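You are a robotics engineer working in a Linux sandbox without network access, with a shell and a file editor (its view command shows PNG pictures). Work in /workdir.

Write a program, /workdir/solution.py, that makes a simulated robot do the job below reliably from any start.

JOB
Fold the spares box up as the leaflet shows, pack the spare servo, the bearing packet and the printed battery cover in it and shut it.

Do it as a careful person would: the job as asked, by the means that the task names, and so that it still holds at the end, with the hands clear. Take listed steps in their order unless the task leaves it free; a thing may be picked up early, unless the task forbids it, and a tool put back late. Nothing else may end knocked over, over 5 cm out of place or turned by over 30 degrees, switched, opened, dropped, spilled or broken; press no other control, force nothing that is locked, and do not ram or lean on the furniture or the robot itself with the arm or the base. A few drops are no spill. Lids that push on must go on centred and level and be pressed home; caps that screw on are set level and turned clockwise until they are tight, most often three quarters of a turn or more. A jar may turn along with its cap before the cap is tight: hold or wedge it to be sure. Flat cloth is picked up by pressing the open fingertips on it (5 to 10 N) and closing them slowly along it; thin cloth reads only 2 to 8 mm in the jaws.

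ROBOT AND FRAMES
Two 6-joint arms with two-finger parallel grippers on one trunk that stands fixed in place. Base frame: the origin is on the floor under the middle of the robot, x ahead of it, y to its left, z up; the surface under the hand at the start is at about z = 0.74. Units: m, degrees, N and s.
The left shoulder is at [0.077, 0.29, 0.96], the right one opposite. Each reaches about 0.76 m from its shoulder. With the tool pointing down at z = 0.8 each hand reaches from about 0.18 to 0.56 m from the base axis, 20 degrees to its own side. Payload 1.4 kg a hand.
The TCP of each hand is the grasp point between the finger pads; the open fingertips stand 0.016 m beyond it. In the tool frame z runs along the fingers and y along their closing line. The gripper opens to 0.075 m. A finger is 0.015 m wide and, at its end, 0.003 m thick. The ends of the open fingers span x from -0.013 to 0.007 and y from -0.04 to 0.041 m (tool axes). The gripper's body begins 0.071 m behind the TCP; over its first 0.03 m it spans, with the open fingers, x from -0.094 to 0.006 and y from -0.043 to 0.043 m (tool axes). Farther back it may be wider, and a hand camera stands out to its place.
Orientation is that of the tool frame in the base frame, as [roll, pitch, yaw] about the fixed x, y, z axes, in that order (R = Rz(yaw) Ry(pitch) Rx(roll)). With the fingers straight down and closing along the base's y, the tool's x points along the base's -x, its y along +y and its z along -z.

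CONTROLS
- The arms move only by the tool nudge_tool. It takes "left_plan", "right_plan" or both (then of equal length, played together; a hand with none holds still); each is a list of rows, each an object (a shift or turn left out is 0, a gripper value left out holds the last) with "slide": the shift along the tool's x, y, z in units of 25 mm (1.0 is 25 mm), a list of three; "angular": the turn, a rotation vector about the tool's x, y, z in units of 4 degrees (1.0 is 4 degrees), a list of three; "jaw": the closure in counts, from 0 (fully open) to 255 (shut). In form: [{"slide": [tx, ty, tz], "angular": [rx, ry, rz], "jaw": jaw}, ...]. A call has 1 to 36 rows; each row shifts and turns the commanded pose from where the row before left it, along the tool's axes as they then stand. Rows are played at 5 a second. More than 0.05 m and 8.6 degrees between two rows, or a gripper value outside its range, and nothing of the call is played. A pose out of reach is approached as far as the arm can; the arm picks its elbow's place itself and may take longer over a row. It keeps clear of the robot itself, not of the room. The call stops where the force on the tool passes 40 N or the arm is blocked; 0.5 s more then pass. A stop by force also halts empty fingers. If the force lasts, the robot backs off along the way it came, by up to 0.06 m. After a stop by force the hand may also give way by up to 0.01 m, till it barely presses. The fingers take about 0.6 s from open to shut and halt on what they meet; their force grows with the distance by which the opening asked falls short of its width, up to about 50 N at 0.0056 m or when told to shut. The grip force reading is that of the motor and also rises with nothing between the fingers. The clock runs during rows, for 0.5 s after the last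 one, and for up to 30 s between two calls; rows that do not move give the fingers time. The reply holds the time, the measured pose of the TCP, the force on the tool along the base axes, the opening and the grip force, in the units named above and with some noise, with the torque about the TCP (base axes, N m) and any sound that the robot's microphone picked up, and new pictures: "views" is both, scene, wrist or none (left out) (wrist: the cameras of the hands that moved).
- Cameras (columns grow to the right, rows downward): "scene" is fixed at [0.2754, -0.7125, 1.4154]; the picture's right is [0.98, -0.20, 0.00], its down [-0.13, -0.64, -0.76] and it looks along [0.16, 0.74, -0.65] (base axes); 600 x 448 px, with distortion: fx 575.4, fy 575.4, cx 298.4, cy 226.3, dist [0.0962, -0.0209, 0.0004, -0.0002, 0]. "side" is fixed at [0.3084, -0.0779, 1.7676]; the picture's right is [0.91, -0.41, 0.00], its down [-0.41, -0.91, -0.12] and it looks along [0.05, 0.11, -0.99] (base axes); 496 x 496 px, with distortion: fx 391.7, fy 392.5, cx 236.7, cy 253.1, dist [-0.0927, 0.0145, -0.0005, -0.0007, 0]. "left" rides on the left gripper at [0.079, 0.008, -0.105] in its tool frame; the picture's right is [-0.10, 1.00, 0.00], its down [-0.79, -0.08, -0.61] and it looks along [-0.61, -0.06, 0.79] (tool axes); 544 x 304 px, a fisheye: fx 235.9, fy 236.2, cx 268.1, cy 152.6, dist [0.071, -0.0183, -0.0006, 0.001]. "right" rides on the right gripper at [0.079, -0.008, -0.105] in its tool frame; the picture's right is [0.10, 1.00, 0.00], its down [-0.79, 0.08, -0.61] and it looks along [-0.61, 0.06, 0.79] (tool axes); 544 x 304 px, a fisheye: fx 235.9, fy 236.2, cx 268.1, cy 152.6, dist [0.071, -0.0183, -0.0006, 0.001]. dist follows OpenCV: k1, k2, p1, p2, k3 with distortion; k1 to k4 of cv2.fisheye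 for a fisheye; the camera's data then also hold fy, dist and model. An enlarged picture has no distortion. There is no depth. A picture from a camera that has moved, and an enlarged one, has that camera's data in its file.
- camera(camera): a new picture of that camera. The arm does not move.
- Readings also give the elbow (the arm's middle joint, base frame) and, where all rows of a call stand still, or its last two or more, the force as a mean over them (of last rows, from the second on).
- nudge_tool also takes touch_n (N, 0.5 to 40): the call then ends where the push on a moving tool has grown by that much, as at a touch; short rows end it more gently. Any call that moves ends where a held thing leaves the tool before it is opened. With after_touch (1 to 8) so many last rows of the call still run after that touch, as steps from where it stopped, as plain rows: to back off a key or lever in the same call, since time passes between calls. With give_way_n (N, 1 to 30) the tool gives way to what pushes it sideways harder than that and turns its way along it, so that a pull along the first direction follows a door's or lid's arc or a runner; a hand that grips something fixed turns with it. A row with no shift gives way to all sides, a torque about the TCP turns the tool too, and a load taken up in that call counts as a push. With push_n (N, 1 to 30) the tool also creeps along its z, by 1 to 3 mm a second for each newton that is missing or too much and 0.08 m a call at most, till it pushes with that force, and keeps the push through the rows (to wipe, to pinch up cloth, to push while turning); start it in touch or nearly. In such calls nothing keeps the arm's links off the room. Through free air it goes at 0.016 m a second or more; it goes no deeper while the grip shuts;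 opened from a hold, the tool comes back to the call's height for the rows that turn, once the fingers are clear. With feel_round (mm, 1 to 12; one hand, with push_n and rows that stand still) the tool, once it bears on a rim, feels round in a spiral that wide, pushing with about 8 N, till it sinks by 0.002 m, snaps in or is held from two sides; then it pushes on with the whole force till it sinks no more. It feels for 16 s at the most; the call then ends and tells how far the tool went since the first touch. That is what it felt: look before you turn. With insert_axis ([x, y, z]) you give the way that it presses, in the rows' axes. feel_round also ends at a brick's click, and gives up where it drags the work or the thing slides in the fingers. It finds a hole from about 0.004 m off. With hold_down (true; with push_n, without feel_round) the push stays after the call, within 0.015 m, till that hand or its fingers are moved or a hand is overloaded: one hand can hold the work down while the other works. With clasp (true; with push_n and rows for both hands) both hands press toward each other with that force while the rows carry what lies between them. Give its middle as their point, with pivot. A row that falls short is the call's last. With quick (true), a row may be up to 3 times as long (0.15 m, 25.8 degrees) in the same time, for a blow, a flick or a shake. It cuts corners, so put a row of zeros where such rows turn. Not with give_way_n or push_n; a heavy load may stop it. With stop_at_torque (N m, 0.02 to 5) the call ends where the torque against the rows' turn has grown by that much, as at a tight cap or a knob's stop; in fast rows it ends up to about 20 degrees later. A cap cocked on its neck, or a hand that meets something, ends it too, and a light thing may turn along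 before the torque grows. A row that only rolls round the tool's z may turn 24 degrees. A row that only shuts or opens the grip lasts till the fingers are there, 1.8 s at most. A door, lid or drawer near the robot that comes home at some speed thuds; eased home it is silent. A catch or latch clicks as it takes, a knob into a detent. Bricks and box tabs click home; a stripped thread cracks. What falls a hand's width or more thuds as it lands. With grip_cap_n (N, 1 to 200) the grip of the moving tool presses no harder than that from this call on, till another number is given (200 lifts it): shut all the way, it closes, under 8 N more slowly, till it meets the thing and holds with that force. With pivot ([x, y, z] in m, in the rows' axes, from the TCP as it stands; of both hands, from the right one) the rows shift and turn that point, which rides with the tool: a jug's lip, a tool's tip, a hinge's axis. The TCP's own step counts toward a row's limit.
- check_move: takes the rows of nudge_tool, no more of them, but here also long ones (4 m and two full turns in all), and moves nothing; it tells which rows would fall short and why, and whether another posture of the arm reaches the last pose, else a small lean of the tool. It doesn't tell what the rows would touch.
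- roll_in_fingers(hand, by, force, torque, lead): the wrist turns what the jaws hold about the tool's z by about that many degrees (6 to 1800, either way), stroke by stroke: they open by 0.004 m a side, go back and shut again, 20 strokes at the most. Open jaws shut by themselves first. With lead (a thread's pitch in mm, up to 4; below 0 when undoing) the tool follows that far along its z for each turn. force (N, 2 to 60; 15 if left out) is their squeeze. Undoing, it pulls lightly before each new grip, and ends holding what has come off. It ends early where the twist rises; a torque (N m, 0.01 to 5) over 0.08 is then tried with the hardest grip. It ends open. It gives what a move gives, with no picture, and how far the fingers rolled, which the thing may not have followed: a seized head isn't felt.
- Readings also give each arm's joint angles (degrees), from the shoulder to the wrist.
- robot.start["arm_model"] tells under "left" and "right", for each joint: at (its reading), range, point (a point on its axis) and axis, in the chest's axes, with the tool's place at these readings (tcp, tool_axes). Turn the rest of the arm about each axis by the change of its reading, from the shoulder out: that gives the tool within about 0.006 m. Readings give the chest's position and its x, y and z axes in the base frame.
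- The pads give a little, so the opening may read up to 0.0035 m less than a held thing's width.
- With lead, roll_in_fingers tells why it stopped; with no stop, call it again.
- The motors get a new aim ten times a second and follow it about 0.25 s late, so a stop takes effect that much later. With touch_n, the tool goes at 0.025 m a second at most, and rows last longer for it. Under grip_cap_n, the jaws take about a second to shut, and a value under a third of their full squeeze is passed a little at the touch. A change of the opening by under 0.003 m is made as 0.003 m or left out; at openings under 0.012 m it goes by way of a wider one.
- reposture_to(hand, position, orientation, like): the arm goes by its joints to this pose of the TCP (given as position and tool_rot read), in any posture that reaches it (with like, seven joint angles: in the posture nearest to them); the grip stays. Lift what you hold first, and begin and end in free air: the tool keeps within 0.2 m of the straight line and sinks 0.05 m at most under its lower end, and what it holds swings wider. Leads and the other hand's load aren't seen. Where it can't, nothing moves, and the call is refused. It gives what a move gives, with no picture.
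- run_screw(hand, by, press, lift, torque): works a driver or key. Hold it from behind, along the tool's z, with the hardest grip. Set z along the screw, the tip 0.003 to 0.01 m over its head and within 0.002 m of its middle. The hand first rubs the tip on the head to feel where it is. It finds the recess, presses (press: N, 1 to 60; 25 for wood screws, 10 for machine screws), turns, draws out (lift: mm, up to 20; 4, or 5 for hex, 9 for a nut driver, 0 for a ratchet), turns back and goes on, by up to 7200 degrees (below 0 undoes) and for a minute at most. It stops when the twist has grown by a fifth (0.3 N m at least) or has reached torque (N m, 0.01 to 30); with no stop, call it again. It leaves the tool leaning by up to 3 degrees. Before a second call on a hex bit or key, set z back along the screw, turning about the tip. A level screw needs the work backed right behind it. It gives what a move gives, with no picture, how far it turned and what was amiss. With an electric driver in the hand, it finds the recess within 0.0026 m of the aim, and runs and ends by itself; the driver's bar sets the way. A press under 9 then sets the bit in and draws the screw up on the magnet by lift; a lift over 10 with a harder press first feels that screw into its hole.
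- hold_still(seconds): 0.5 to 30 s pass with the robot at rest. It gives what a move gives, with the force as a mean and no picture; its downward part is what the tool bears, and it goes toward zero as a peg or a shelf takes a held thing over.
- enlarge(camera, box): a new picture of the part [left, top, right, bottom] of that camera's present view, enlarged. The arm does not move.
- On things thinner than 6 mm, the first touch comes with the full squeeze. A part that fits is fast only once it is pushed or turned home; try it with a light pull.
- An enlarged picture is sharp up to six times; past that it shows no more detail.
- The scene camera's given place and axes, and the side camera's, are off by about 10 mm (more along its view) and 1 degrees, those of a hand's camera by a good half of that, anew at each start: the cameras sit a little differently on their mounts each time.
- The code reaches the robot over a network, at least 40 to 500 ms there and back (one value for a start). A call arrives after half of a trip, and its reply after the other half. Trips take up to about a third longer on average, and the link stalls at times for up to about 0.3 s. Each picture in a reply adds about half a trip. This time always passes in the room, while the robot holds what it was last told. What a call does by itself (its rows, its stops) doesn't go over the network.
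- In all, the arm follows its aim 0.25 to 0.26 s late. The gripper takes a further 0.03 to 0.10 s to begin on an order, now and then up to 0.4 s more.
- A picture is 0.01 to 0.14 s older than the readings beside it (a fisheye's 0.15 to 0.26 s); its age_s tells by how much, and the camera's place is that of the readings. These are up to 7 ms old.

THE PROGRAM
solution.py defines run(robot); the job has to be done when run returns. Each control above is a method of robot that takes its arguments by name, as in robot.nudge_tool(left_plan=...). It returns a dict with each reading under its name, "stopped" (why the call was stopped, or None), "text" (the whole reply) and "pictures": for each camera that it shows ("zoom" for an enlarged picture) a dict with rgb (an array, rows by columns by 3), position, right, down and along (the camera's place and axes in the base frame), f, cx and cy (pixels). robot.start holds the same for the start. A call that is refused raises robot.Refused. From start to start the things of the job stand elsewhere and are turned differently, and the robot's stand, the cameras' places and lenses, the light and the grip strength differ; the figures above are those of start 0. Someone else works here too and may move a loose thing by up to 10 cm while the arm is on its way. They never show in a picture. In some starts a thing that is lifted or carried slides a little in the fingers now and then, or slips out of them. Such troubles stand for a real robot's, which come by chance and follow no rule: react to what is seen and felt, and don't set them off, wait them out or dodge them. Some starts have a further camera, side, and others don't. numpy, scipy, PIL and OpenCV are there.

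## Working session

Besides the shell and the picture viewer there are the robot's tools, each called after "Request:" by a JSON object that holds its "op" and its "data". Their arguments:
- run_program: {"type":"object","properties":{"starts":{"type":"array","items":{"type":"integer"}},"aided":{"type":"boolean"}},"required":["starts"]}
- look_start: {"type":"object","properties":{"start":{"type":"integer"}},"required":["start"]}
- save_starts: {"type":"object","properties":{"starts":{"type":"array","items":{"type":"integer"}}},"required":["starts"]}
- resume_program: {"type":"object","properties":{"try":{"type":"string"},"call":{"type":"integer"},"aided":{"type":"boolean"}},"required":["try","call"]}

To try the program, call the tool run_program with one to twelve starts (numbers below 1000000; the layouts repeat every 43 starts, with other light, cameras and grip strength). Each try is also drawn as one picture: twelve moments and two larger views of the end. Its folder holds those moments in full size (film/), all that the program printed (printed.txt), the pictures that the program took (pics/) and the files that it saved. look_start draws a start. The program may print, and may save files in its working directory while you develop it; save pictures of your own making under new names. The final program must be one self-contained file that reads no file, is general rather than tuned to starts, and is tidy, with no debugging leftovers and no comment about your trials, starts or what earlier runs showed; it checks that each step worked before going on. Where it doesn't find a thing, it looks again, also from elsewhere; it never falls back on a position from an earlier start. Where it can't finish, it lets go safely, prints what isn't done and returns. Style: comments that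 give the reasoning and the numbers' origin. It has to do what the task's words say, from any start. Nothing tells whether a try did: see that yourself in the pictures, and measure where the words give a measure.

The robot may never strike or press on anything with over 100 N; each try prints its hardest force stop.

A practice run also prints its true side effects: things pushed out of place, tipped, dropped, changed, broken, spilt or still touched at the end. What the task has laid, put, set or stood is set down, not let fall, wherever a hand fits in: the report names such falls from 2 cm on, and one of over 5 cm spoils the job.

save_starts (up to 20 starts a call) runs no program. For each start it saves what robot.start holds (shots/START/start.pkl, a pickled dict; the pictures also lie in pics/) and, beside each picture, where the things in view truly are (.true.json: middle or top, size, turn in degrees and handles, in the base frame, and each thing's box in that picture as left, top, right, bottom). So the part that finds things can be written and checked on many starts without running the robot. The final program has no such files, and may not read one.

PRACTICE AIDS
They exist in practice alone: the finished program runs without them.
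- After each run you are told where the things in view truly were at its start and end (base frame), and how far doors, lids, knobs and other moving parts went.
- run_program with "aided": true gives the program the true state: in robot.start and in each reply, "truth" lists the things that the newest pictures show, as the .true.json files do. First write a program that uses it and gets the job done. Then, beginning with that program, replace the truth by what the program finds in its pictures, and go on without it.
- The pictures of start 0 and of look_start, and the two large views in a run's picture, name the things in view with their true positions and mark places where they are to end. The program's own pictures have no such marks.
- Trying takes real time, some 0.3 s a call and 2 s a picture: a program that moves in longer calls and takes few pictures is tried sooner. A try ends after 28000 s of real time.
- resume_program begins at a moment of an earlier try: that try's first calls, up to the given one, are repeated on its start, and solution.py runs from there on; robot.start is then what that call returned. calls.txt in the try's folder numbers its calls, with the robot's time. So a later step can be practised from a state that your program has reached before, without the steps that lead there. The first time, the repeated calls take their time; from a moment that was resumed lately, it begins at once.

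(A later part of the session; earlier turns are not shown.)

```bash
cd /workdir && ls && wc -l src/*.py dev/*.py
```

```text
__pycache__
dev
lg
mk.sh
mont.py
pics
runs
shots
solution.py
src
start0
  252 src/a_base.py
  321 src/b_vision.py
  283 src/c_steps.py
   57 src/z_dev.py
   20 dev/cal1.py
   40 dev/cal2.py
   30 dev/cal3.py
   28 dev/e1.py
   29 dev/e10.py
   19 dev/e11.py
   20 dev/e12.py
   21 dev/e13.py
   10 dev/e14.py
   16 dev/e15.py
   11 dev/e2.py
   19 dev/e3.py
   17 dev/e4.py
   19 dev/e5.py
   18 dev/e6.py
   21 dev/e7.py
   19 dev/e8.py
   25 dev/e9.py
   21 dev/geo1.py
   13 dev/k1.py
   19 dev/lag1.py
   12 dev/lay.py
  129 dev/lib0.py
   21 dev/stiff.py
   18 dev/tcal.py
   24 dev/tips1.py
   19 dev/tri.py
   82 dev/v0.py
    6 dev/x1.py
   22 dev/x2.py
   13 dev/x3.py
   27 dev/x4.py
   12 dev/x5.py
   15 dev/x6.py
    5 dev/x7.py
   16 dev/x8.py
    7 dev/x9.py
 1776 total
```

```bash
cd /workdir && cat src/a_base.py src/b_vision.py
```

```text
import re

import cv2
import numpy as np
from scipy.optimize import least_squares
from scipy.spatial.transform import Rotation


# ------------------------------------------------------------------ geometry
# Lengths are in mm and angles in degrees; a pose is a 4 x 4 matrix.

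def vec(*a):
    return np.array(a[0] if len(a) == 1 else a, float)


def rot(v):
    """Rotation matrix of a rotation vector."""
    return cv2.Rodrigues(np.radians(vec(v)))[0]


def rotvec(R):
    return Rotation.from_matrix(R).as_rotvec(degrees=True)


def Rx(a):
    return rot([a, 0, 0])


def Ry(a):
    return rot([0, a, 0])


def Rz(a):
    return rot([0, 0, a])


def pose(R=np.eye(3), p=(0, 0, 0)):
    M = np.eye(4)
    M[:3, :3], M[:3, 3] = R, p
    return M


def inv(M):
    return pose(M[:3, :3].T, -M[:3, :3].T @ M[:3, 3])


def apply(M, points):
    return np.asarray(points, float) @ M[:3, :3].T + M[:3, 3]


def about(point, R):
    """The turn R about a point."""
    return pose(R, vec(point) - R @ vec(point))


def twist(x):
    return pose(rot(x[3:6]), x[:3])


def gap(a, b):
    """Shift and turn, in the outer frame, that lead from pose a to pose b."""
    return np.r_[b[:3, 3] - a[:3, 3], rotvec(b[:3, :3] @ a[:3, :3].T)]


def on_table(x, y, yaw):
    return pose(Rz(yaw), (x, y, TABLE))


def yaw_of(M):
    return np.degrees(np.arctan2(M[1, 0], M[0, 0]))


TABLE = 740.0
DOWN = np.diag([-1.0, 1.0, -1.0])        # fingers down, closing along y
MIRROR = np.diag([1.0, -1.0, 1.0, 1.0])  # makes a left-hand pose of a right-hand one
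TIP = pose(p=(0, 0, 16))                 # the fingers' ends, seen from the TCP
OPEN = 75.0


class Failed(Exception):
    """A step could not be done."""


# ---------------------------------------------------------------------- arms

class Arm:
    """One arm. Its poses are those of the point midway between the fingers' ends."""

    JOINTS = [0, 1, 3, 4, 5, 6]          # the model's third joint is a dummy
    # How far each joint trails its command in the direction it last moved (its friction
    # over its stiffness); found by comparing commanded with measured joint angles.
    TRAIL = vec(0.24, 0.94, 0.57, 0.62, 0.48, 0.41)
    # The joints' stiffness in N mm per radian: the slope of their torque over their lag.
    STIFFNESS = vec(80, 80, 80, 10, 10, 10) * 1e3
    wrench = np.zeros(6)                 # force (N) and torque (N mm) that the hand is to exert

    def __init__(self, name, start):
        self.name = name
        self.side = 1 if name == 'left' else -1
        model, chest = start['arm_model'][name], vec(start['chest position'])
        self.q0 = vec(model['at'])[self.JOINTS]
        self.range = vec(model['range'])[self.JOINTS]
        self.points = (vec(model['point'])[self.JOINTS] + chest) * 1e3
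        self.axes = vec(model['axis'])[self.JOINTS]
        self.axes /= np.linalg.norm(self.axes, axis=1)[:, None]
        axes = Rotation.from_matrix(vec(model['tool_axes']).T).as_matrix()
        self.home = pose(axes, (vec(model['tcp']) + chest) * 1e3) @ TIP
        self.offset = np.zeros(6)        # true joint angles minus the readings
        self.mount = np.eye(4)           # true camera pose in its nominal frame
        self.read(start)
        self.resync()

    def forward(self, q):
        """Pose and Jacobian (per degree) at the joint angles q."""
        M, points, axes = np.eye(4), [], []
        for point, axis, angle in zip(self.points, self.axes, q - self.q0):
            points.append(apply(M, point))
            axes.append(M[:3, :3] @ axis)
            M = M @ about(point, rot(axis * angle))
        M = M @ self.home
        return M, np.vstack([np.radians(np.cross(axes, M[:3, 3] - points)).T, vec(axes).T])

    def solve(self, target, q, margin=2.0):
        """Joint angles near q for a pose, a margin inside their range, and the miss in mm."""
        weight = vec(1, 1, 1, 2, 2, 2)
        low = self.range[:, 0] + self.offset + margin
        high = self.range[:, 1] + self.offset - margin
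        for _ in range(30):
            M, J = self.forward(q)
            e, J = gap(M, target) * weight, J * weight[:, None]
            if np.linalg.norm(e) < 0.05:
                break
            pull = J.T @ e
            J = J * ~((q <= low) & (pull < 0) | (q >= high) & (pull > 0))
            dq = np.linalg.solve(J.T @ J + 0.01 * np.eye(6), J.T @ e)
            if np.abs(dq).max() < 0.002:
                break
            q = np.clip(q + dq * min(1, 20 / np.abs(dq).max()), low, high)
        return q, np.linalg.norm(e)

    def read(self, reply):
        n = self.name
        R = Rotation.from_euler('xyz', reply[n + '_tool_rot'], degrees=True).as_matrix()
        self.reading = pose(R, vec(reply[n + '_position']) * 1e3) @ TIP
        self.q = vec(reply[n + '_joint angles'])[self.JOINTS]
        self.width = reply[n + '_gripper_width'] * 1e3
        self.grip = reply[n + '_finger_force']
        self.force = vec(reply[n + '_wrist_force'])

    def corrected(self, q, reading, offset):
        return self.forward(q + offset)[0] @ inv(self.forward(q)[0]) @ reading

    @property
    def now(self):
        """Where the fingertips truly are."""
        return self.corrected(self.q, self.reading, self.offset)

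    @property
    def command(self):
        return self.sent, self.aim, self.aim_q, self.lead, self.wrench

    @command.setter
    def command(self, state):
        self.sent, self.aim, self.aim_q, self.lead, self.wrench = state

    def resync(self):
        """After a stop the robot takes the measured pose for its command."""
        self.sent = self.reading
        self.aim, self.aim_q, self.lead = self.now, self.q + self.offset, np.zeros(6)
        self.wrench = np.zeros(6)

    def spring(self, q, wrench):
        """How far the joints' commands must lie beyond q for the hand to exert a wrench."""
        J = self.forward(q)[1]
        return np.degrees((np.degrees(J[:3].T) @ wrench[:3] + J[3:].T @ wrench[3:]) / self.STIFFNESS)

    def row(self, target, wrench):
        """The row that brings the fingertips to a pose and has them exert a wrench there."""
        q, _ = self.solve(target, self.aim_q)
        self.lead = np.clip(self.lead + 2 * (q - self.aim_q), -self.TRAIL, self.TRAIL)
        self.wrench = wrench
        command = self.forward(q - self.offset + self.lead + self.spring(q, wrench))[0]
        step = TIP @ inv(self.sent) @ command @ inv(TIP)
        # A row may go 50 mm and 8.6 degrees; what is left over goes into the next one.
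        x = gap(np.eye(4), step)
        x /= max(1, np.linalg.norm(x[:3]) / 49, np.linalg.norm(x[3:]) / 8.5)
        self.aim, self.aim_q, self.sent = target, q, self.sent @ inv(TIP) @ twist(x) @ TIP
        return {'slide': (x[:3] / 25).round(5).tolist(), 'angular': (x[3:] / 4).round(5).tolist()}


class Way:
    """A waypoint: a pose (None stays), an opening (None stays), and a force that the point
    `finger` mm along the closing line is to exert. All are reached by degrees."""

    def __init__(self, pose=None, width=None, force=(0, 0, 0), finger=0.0):
        self.pose, self.width = pose, width
        self.wrench = np.r_[force, np.cross(pose[:3, 1] * finger, force) if finger else (0, 0, 0)]


class Body:
    """Both arms, moved through lists of fingertip poses."""

    def __init__(self, robot):
        self.robot = robot
        self.left, self.right = Arm('left', robot.start), Arm('right', robot.start)
        self.arms = (self.left, self.right)
        self.reply = robot.start

    def call(self, control, **arguments):
        self.reply = getattr(self.robot, control)(**arguments)
        for arm in self.arms:
            if arm.name + '_position' in self.reply:
                arm.read(self.reply)
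        return self.reply

    def move(self, paths, step=20.0, turn=6.0, rest=0, **options):
        """Plays {arm: [pose or Way, ...]}, at most step mm, turn degrees and 4 N a row.

        Returns False where the robot stopped early."""
        paths = {arm: [w if isinstance(w, Way) else Way(w) for w in path] for arm, path in paths.items()}
        rows = {arm: [] for arm in paths}
        opening = {arm: arm.width for arm in paths}
        for ways in zip(*paths.values()):
            legs = [(arm, way, arm.aim, gap(arm.aim, arm.aim if way.pose is None else way.pose), arm.wrench)
                    for arm, way in zip(paths, ways)]
            count = max(max(np.linalg.norm(d[:3]) / step, np.linalg.norm(d[3:]) / turn,
                            np.linalg.norm((way.wrench - wrench)[:3]) / 4) for _, way, _, d, wrench in legs)
            count = max(1, int(np.ceil(count - 1e-6)))
            for arm, way, first, d, wrench in legs:
                for t in np.arange(1, count + 1) / count:
                    row = arm.row(pose(rot(d[3:] * t) @ first[:3, :3], first[:3, 3] + d[:3] * t),
                                  wrench + (way.wrench - wrench) * t)
                    if way.width is not None:
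                        asked = opening[arm] + (way.width - opening[arm]) * t
                        row['jaw'] = int(round(255 * np.clip(1 - asked / OPEN, 0, 1)))
                    rows[arm].append((row, arm.command))
                if way.width is not None:
                    opening[arm] = way.width
        for arm in paths:
            rows[arm] += [(arm.row(arm.aim, arm.wrench), arm.command) for _ in range(rest)]
        for first in range(0, len(rows[arm]), 36):
            plans = {arm.name + '_plan': [row for row, _ in rows[arm][first:first + 36]] for arm in paths}
            reply = self.call('nudge_tool', **plans, **options)
            short = dict(re.findall(r'(left|right) hand out of reach\D*(\d+)', reply['text']))
            if reply['stopped'] or short:
                for arm in self.arms:
                    if reply['stopped'] or arm.name in short:
                        arm.resync()
                    elif arm in paths:   # a row that falls short is the last for both hands
                        arm.command = rows[arm][first + min(map(int, short.values())) - 1][1]
                return False
        return True

# ------------------------------------------------------------- the box's shape
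# Box frame: origin on the table under the middle of the base, u towards the lid, v to the
# left, z up. The outlines were measured in rectified pictures of the flat blank.

CARD = 1.6


def both_halves(half):
    return half + [(u, -v) for u, v in half[::-1]]


def list_panels():
    """name: (parent, a point of the crease, its axis, outline); parents come first."""
    panels = {
        'base': (None, None, None, both_halves([(-62, 86), (62, 86)])),
        'front': ('base', (-62, 0), (0, 1, 0), both_halves([(-116, 87), (-62, 87)])),
        'top': ('front', (-116, 0), (0, 1, 0), both_halves([(-121, 83.7), (-116, 83.7)])),
        'inner': ('top', (-121, 0), (0, 1, 0), both_halves(
            [(-173.5, 30), (-175.3, 32), (-175.3, 63), (-173.5, 65), (-173.5, 81), (-121, 83.7)])),
        'back': ('base', (62, 0), (0, -1, 0), both_halves([(62, 86), (116, 86)])),
        'lid': ('back', (116, 0), (0, -1, 0), both_halves([(116, 82.7), (232.5, 82.7)])),
        'flap': ('lid', (232.5, 0), (0, -1, 0), both_halves([(232.5, 78), (279, 66.5)])),
    }
    ear = [(59.7, 88), (59.7, 138.5), (99.5, 138.5), (119, 128.5), (119, 88)]
    wing = [(121, 82.4), (122.5, 93), (128, 102), (138, 111), (152, 120), (172, 129.5),
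            (209.5, 129.5), (227, 82.4)]
    for name, s in (('left', 1), ('right', -1)):
        side = [(-59.7, 86 * s), (-59.7, 140 * s), (59.7, 140 * s), (59.7, 86 * s)]
        panels[name + ' side'] = ('base', (0, 86 * s), (s, 0, 0), side)
        for end, e in (('front', -1), ('back', 1)):
            panels[f'{name} {end} ear'] = (name + ' side', (59.7 * e, 0), (0, -e, 0),
                                           [(u * e, v * s) for u, v in ear])
        panels[name + ' wing'] = ('lid', (0, 82.4 * s), (s, 0, 0), [(u, v * s) for u, v in wing])
    return panels


PANELS = list_panels()


def fold(angles):
    """Each panel's pose in the box frame, given the creases' angles (flat if left out)."""
    poses = {'base': np.eye(4)}
    for name, (parent, point, axis, _) in PANELS.items():
        if parent:
            poses[name] = poses[parent] @ about((*point, CARD / 2), rot(vec(axis) * angles.get(name, 0)))
    return poses


def inside(outline, points):
    """Which of the points (..., 2) lie within an outline."""
    x, y = points[..., 0], points[..., 1]
    odd = np.zeros(x.shape, bool)
    for (x0, y0), (x1, y1) in zip(outline, outline[1:] + outline[:1]):
        if y0 != y1:
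            odd ^= ((y0 > y) != (y1 > y)) & (x < x0 + (y - y0) * (x1 - x0) / (y1 - y0))
    return odd


def list_rims(spacing=5.0):
    """Points along all panels' rims: their panel's number, flat place and outward normal."""
    owner, points, normals = [], [], []
    for k, (_, _, _, outline) in enumerate(PANELS.values()):
        for a, b in zip(vec(outline), np.roll(vec(outline), -1, 0)):
            length = np.linalg.norm(b - a)
            if length < 9:
                continue
            normal = vec(a[1] - b[1], b[0] - a[0]) / length
            if inside(outline, (a + b) / 2 + normal):
                normal = -normal
            for t in np.linspace(3, length - 3, int(length / spacing)) / length:
                owner.append(k)
                points.append((*(a + t * (b - a)), CARD / 2))
                normals.append((*normal, 0))
    return np.array(owner), vec(points), vec(normals)


RIM_OWNER, RIM_POINT, RIM_NORMAL = list_rims()


def covered(panel_poses, rays):
    """Which rays (..., 3) from a camera meet the card; the poses are in the camera's frame."""
    hit = np.zeros(rays.shape[:-1], bool)
    for name, M in panel_poses.items():
        eye, d = inv(M)[:3, 3], rays @ M[:3, :3]
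        t = (CARD / 2 - eye[2]) / np.where(np.abs(d[..., 2]) < 1e-9, 1e-9, d[..., 2])
        hit |= (t > 0) & inside(PANELS[name][3], eye[:2] + t[..., None] * d[..., :2])
    return hit


# ------------------------------------------------------------------ pictures

class Picture:
    """A picture with its lens and pose, and per pixel: warmth, greenness, brightness, R - B."""

    def __init__(self, data, arm=None):
        self.rgb, self.arm = data['rgb'], arm
        self.focal = vec(data['f'], data.get('fy', data['f']))
        self.centre = vec(data['cx'], data['cy'])
        self.dist, self.fisheye = data.get('dist'), data.get('model') == 'fisheye'
        axes = Rotation.from_matrix(vec(data['right'], data['down'], data['along']).T).as_matrix()
        self.pose = pose(axes, vec(data['position']) * 1e3)
        if arm:
            self.q, self.reading = arm.q, arm.reading
            self.nominal = inv(arm.reading) @ self.pose
            self.pose = self.pose_with(arm.offset, arm.mount)
        r, g, b = np.moveaxis(self.rgb.astype(np.float32), 2, 0)
        total = r + g + b + 20
        self.colour = np.dstack([(r - b) / total, (2 * g - r - b) / total, total / 3, r - b])

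    def pose_with(self, offset, mount):
        return self.arm.corrected(self.q, self.reading, offset) @ self.nominal @ mount

    def bend(self, a):
        """The lens's radial law, of the angle (fisheye) or its tangent."""
        d, a2 = self.dist, np.minimum(a * a, 2.2)
        if d is None:
            return a
        if self.fisheye:
            return a * (1 + a2 * (d[0] + a2 * (d[1] + a2 * (d[2] + a2 * d[3]))))
        return a * (1 + a2 * (d[0] + a2 * (d[1] + a2 * d[4])))

    def pixels(self, X):
        """Pixels of points given in the camera's frame."""
        r = np.maximum(np.hypot(X[..., 0], X[..., 1]), 1e-9)
        a = np.arctan2(r, X[..., 2]) if self.fisheye else r / np.maximum(X[..., 2], 1e-3)
        return X[..., :2] * (self.bend(a) / r)[..., None] * self.focal + self.centre

    def rays(self, pixels):
        """Unit rays, in the camera's frame, through pixels."""
        xy = (pixels - self.centre) / self.focal
        r = np.maximum(np.linalg.norm(xy, axis=-1), 1e-9)
        a = r
        for _ in range(5):
            a = a * r / self.bend(a)
        a = a if self.fisheye else np.arctan(a)
        return np.concatenate([xy * (np.sin(a) / r)[..., None], np.cos(a)[..., None]], -1)

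    def at(self, pixels):
        """The colour figures at an (n, m, 2) array of pixels; zero outside the picture."""
        p = np.clip(pixels, -9, 9999).astype(np.float32)
        return cv2.remap(self.colour, p[..., 0], p[..., 1], cv2.INTER_LINEAR)

    def seen(self, points):
        """The colour figures at an (n, m, 3) array of points of the room."""
        return self.at(self.pixels(apply(inv(self.pose), points)))


def cardness(colour, card):
    """0 to 1: how much a colour is like the card's (warmth, greenness)."""
    off = ((colour[..., 0] - card[0]) / 0.06) ** 4 + ((colour[..., 1] - card[1]) / 0.06) ** 4
    return np.exp(-0.5 * off) * np.clip((colour[..., 2] - 30) / 20, 0, 1)


def rims_in_camera(box, angles):
    """The rim points on the faces that a camera sees, their normals, and the panels' poses."""
    poses = {name: box @ M for name, M in fold(angles).items()}
    M = vec(list(poses.values()))[RIM_OWNER]
    X = np.einsum('nij,nj->ni', M[:, :3, :3], RIM_POINT) + M[:, :3, 3]
    face = M[:, :3, 2] * -np.sign(np.sum(M[:, :3, 2] * X, 1))[:, None]
    return X + face * CARD / 2, np.einsum('nij,nj->ni', M[:, :3, :3], RIM_NORMAL), face, poses


def card_colour(picture, box, angles):
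    """The card's colour in this picture: the median of the tan pixels just inside its rims."""
    X, out, _, _ = rims_in_camera(box, angles)
    c = picture.at(picture.pixels(np.stack([X - 10 * out, X - 25 * out]))).reshape(-1, 4)
    c = c[(c[:, 2] > 55) & (c[:, 0] > 0.05) & (c[:, 0] < 0.3) & (np.abs(c[:, 1]) < 0.08)]
    return np.median(c[:, :2], 0) if len(c) > 20 else vec(0.15, 0.01)


def find_edges(picture, box, angles, card, reach):
    """Looks across the box's expected outline, reach pixels each way, for the step from card
    to grey. Returns the rim points' numbers, the pixels found and the normals there."""
    X, out, face, poses = rims_in_camera(box, angles)
    p = picture.pixels(X)
    along = picture.pixels(X + np.cross(face, out)) - p
    n = along[:, ::-1] * (-1, 1) / (np.linalg.norm(along, axis=1)[:, None] + 1e-9)
    n *= np.sign(np.sum((picture.pixels(X + out) - p) * n, 1))[:, None]
    beyond = picture.rays(p[:, None] + n[:, None] * vec(3, 6)[:, None])
    k = np.nonzero((X[:, 2] > 20) & ~covered(poses, beyond).any(1))[0]
    if not len(k):
        return k, p[k], n[k]
    s = np.arange(-reach - 4, reach + 4.1, 0.5)
    colour = picture.at(p[k, None] + s[:, None] * n[k, None])
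    middle = np.arange(8, len(s) - 8)

    def mean(a, first, last):
        return np.mean([a[:, middle + i] for i in range(first, last)], 0)

    like = cardness(colour, card)
    warmth = mean(colour[..., 0], 4, 9)
    # Fingers (dark) and the items (coloured) hide the card: their rims are not its edges.
    grey = (mean(colour[..., 2], 4, 9) > 0.5 * mean(colour[..., 2], -7, -2)) \
        & (warmth < card[0] - 0.07) & (warmth > -0.2)
    slope = mean(colour[..., 3], -2, 0) - mean(colour[..., 3], 1, 3)
    score = slope * grey * (mean(like, -7, -2) - mean(like, 3, 8) > 0.55)
    score *= 1 - 0.3 * np.abs(s[middle]) / reach
    near = np.clip(score.argmax(1)[:, None] + np.arange(-3, 4), 0, len(middle) - 1)
    weight = np.take_along_axis(slope, near, 1)
    weight = np.maximum(weight - 0.4 * weight.max(1)[:, None], 0) + 1e-6
    shift = np.sum(weight * s[middle][near], 1) / weight.sum(1)
    found = score.max(1) > 3
    return k[found], (p[k] + shift[:, None] * n[k])[found], n[k][found]


def edge_misses(picture, box, angles, edges):
    k, found, n = edges
    return np.sum((picture.pixels(rims_in_camera(box, angles)[0][k]) - found) * n, 1)


def camera_from_blank(picture, box):
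    """Where the camera truly was, judged by the flat blank's outline alone; None if unclear."""
    first = inv(picture.pose) @ box
    card, x = card_colour(picture, first, {}), np.zeros(6)
    for reach in (30, 16, 8, 4, 3):
        edges = find_edges(picture, twist(x) @ first, {}, card, reach)
        if len(edges[0]) < 60:
            return None
        x = least_squares(lambda x: np.r_[edge_misses(picture, twist(x) @ first, {}, edges),
                                          x / vec(60, 60, 60, 15, 15, 15)],
                          x, loss='cauchy', f_scale=max(reach / 6, 0.5)).x
    misses = np.abs(edge_misses(picture, twist(x) @ first, {}, edges))
    return box @ inv(twist(x) @ first) if np.percentile(misses, 75) < 0.6 else None


# The open fingers' outermost corners as the hand's camera sees them, in the fingertip frame.
CORNERS = vec((5.9, -39.8, 0), (5.9, 39.8, 0))


def find_fingertips(pictures):
    """Pixels of the two black fingertips, in the median of several pictures of one hand."""
    grey = np.median([p.colour[..., 2] for p in pictures], 0)
    found = []
    for u, v in pictures[0].pixels(apply(inv(pictures[0].nominal), CORNERS)).astype(int):
        window = cv2.resize(grey[v - 32:v + 44, u - 32:u + 32], None, fx=4, fy=4,
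                            interpolation=cv2.INTER_CUBIC)
        dark = window < (np.percentile(window, 5) + np.median(window[:32])) / 2
        labels = cv2.connectedComponents(dark.astype(np.uint8))[1]
        finger = labels == np.bincount(labels[-1], dark[-1]).argmax()
        top = np.argmax(finger.sum(1) >= 6)
        column = np.nonzero(finger[top + 8:top + 16])[1].mean()
        found.append((column / 4 - 0.4 + u - 32, top / 4 - 0.5 + v - 32))
    return vec(found)


def calibrate(pictures, box):
    """Fits each arm's joint offsets and camera mount, and the blank's place, to pictures of
    the flat blank. Returns the blank's pose and the share of the pictures that agree."""
    arms = list(dict.fromkeys(p.arm for p in pictures))
    own = {arm: [p for p in pictures if p.arm is arm] for arm in arms}
    tips = {arm: find_fingertips(own[arm]) for arm in arms}
    views = [(p, camera_from_blank(p, box)) for p in pictures]
    views = [(p, inv(box) @ camera) for p, camera in views if camera is not None]

    def parts(x):
        return ({arm: (x[12 * i:12 * i + 6], twist(x[12 * i + 6:12 * i + 12]))
                 for i, arm in enumerate(arms)}, box @ twist([x[-3], x[-2], 0, 0, 0, x[-1]]))

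    def view_misses(x):
        errors, blank = parts(x)
        to_tip = {arm: inv(own[arm][0].nominal @ errors[arm][1]) for arm in arms}
        # The arms repeat a pose to about 1.2 mm and 0.25 degrees.
        return vec([gap(p.pose_with(*errors[p.arm]) @ to_tip[p.arm], blank @ camera @ to_tip[p.arm])
                    for p, camera in views]) / vec(1.2, 1.2, 1.2, 0.25, 0.25, 0.25)

    def misses(x):
        errors, _ = parts(x)
        fingers = [own[arm][0].pixels(apply(inv(own[arm][0].nominal @ errors[arm][1]), CORNERS))
                   - tips[arm] for arm in arms]
        # Expected sizes, from the task's figures: joints 2.5 degrees, mount 6 mm and 0.5 degrees.
        prior = x[:-3] / np.tile([2.5] * 6 + [6] * 3 + [0.5] * 3, len(arms))
        return np.r_[view_misses(x).ravel(), np.ravel(fingers) / 0.5, prior, x[-3:] / 100]

    if any(sum(p.arm is arm for p, _ in views) < 3 for arm in arms):
        return box, 0.0
    x = least_squares(misses, np.zeros(12 * len(arms) + 3), loss='soft_l1').x
    errors, blank = parts(x)
    for arm in arms:
        arm.offset, arm.mount = errors[arm]
    for p in pictures:
        p.pose = p.pose_with(*errors[p.arm])
    return blank, np.sum(np.abs(view_misses(x)).max(1) < 4) / len(pictures)


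def track(pictures, box, angles, doubts, slip=10.0):
    """Fits the box's place on the table (off by about slip mm) and the creases named in doubts
    (off by about so many degrees) to the outline in the pictures.

    Returns the pose, all angles, each fitted angle's spread and the number of edge points."""
    names = list(doubts)
    spread = np.r_[slip, slip, slip / 2, [doubts[n] for n in names],
                   np.tile([1.2] * 3 + [0.25] * 3, len(pictures))]

    def state(x):
        x = x * spread
        placed = box @ twist([x[0], x[1], 0, 0, 0, x[2]])
        cameras = x[3 + len(names):].reshape(-1, 6)
        folded = {**angles, **{n: angles.get(n, 0) + a for n, a in zip(names, x[3:])}}
        return placed, folded, [twist(c) @ inv(p.pose) @ placed for p, c in zip(pictures, cameras)]

    def misses(x):
        _, folded, views = state(x)
        return np.concatenate([edge_misses(p, v, folded, e) for p, v, e in zip(pictures, views, edges)])

    x = np.zeros(len(spread))
    cards = [card_colour(p, v, angles) for p, v in zip(pictures, state(x)[2])]
    for reach in (24, 12, 6, 3):
        _, folded, views = state(x)
        edges = [find_edges(p, v, folded, c, reach) for p, v, c in zip(pictures, views, cards)]
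        for _ in range(3):
            # Gauss-Newton with Cauchy weights; neighbouring edge points err alike, hence 1 px.
            r = misses(x)
            J = np.stack([(misses(x + 0.01 * d) - r) / 0.01 for d in np.eye(len(x))], 1)
            w = 1 / (1 + (r / max(reach / 5, 0.7)) ** 2) / max(reach / 5, 1) ** 2
            information = J.T @ (J * w[:, None]) + np.eye(len(x))
            x = x - np.linalg.solve(information, J.T @ (w * r) + x)
    placed, folded, _ = state(x)
    sigma = np.sqrt(np.diag(np.linalg.inv(information))) * spread
    return placed, folded, dict(zip(names, sigma[3:])), int(np.sum(np.abs(misses(x)) < 1.5))
```

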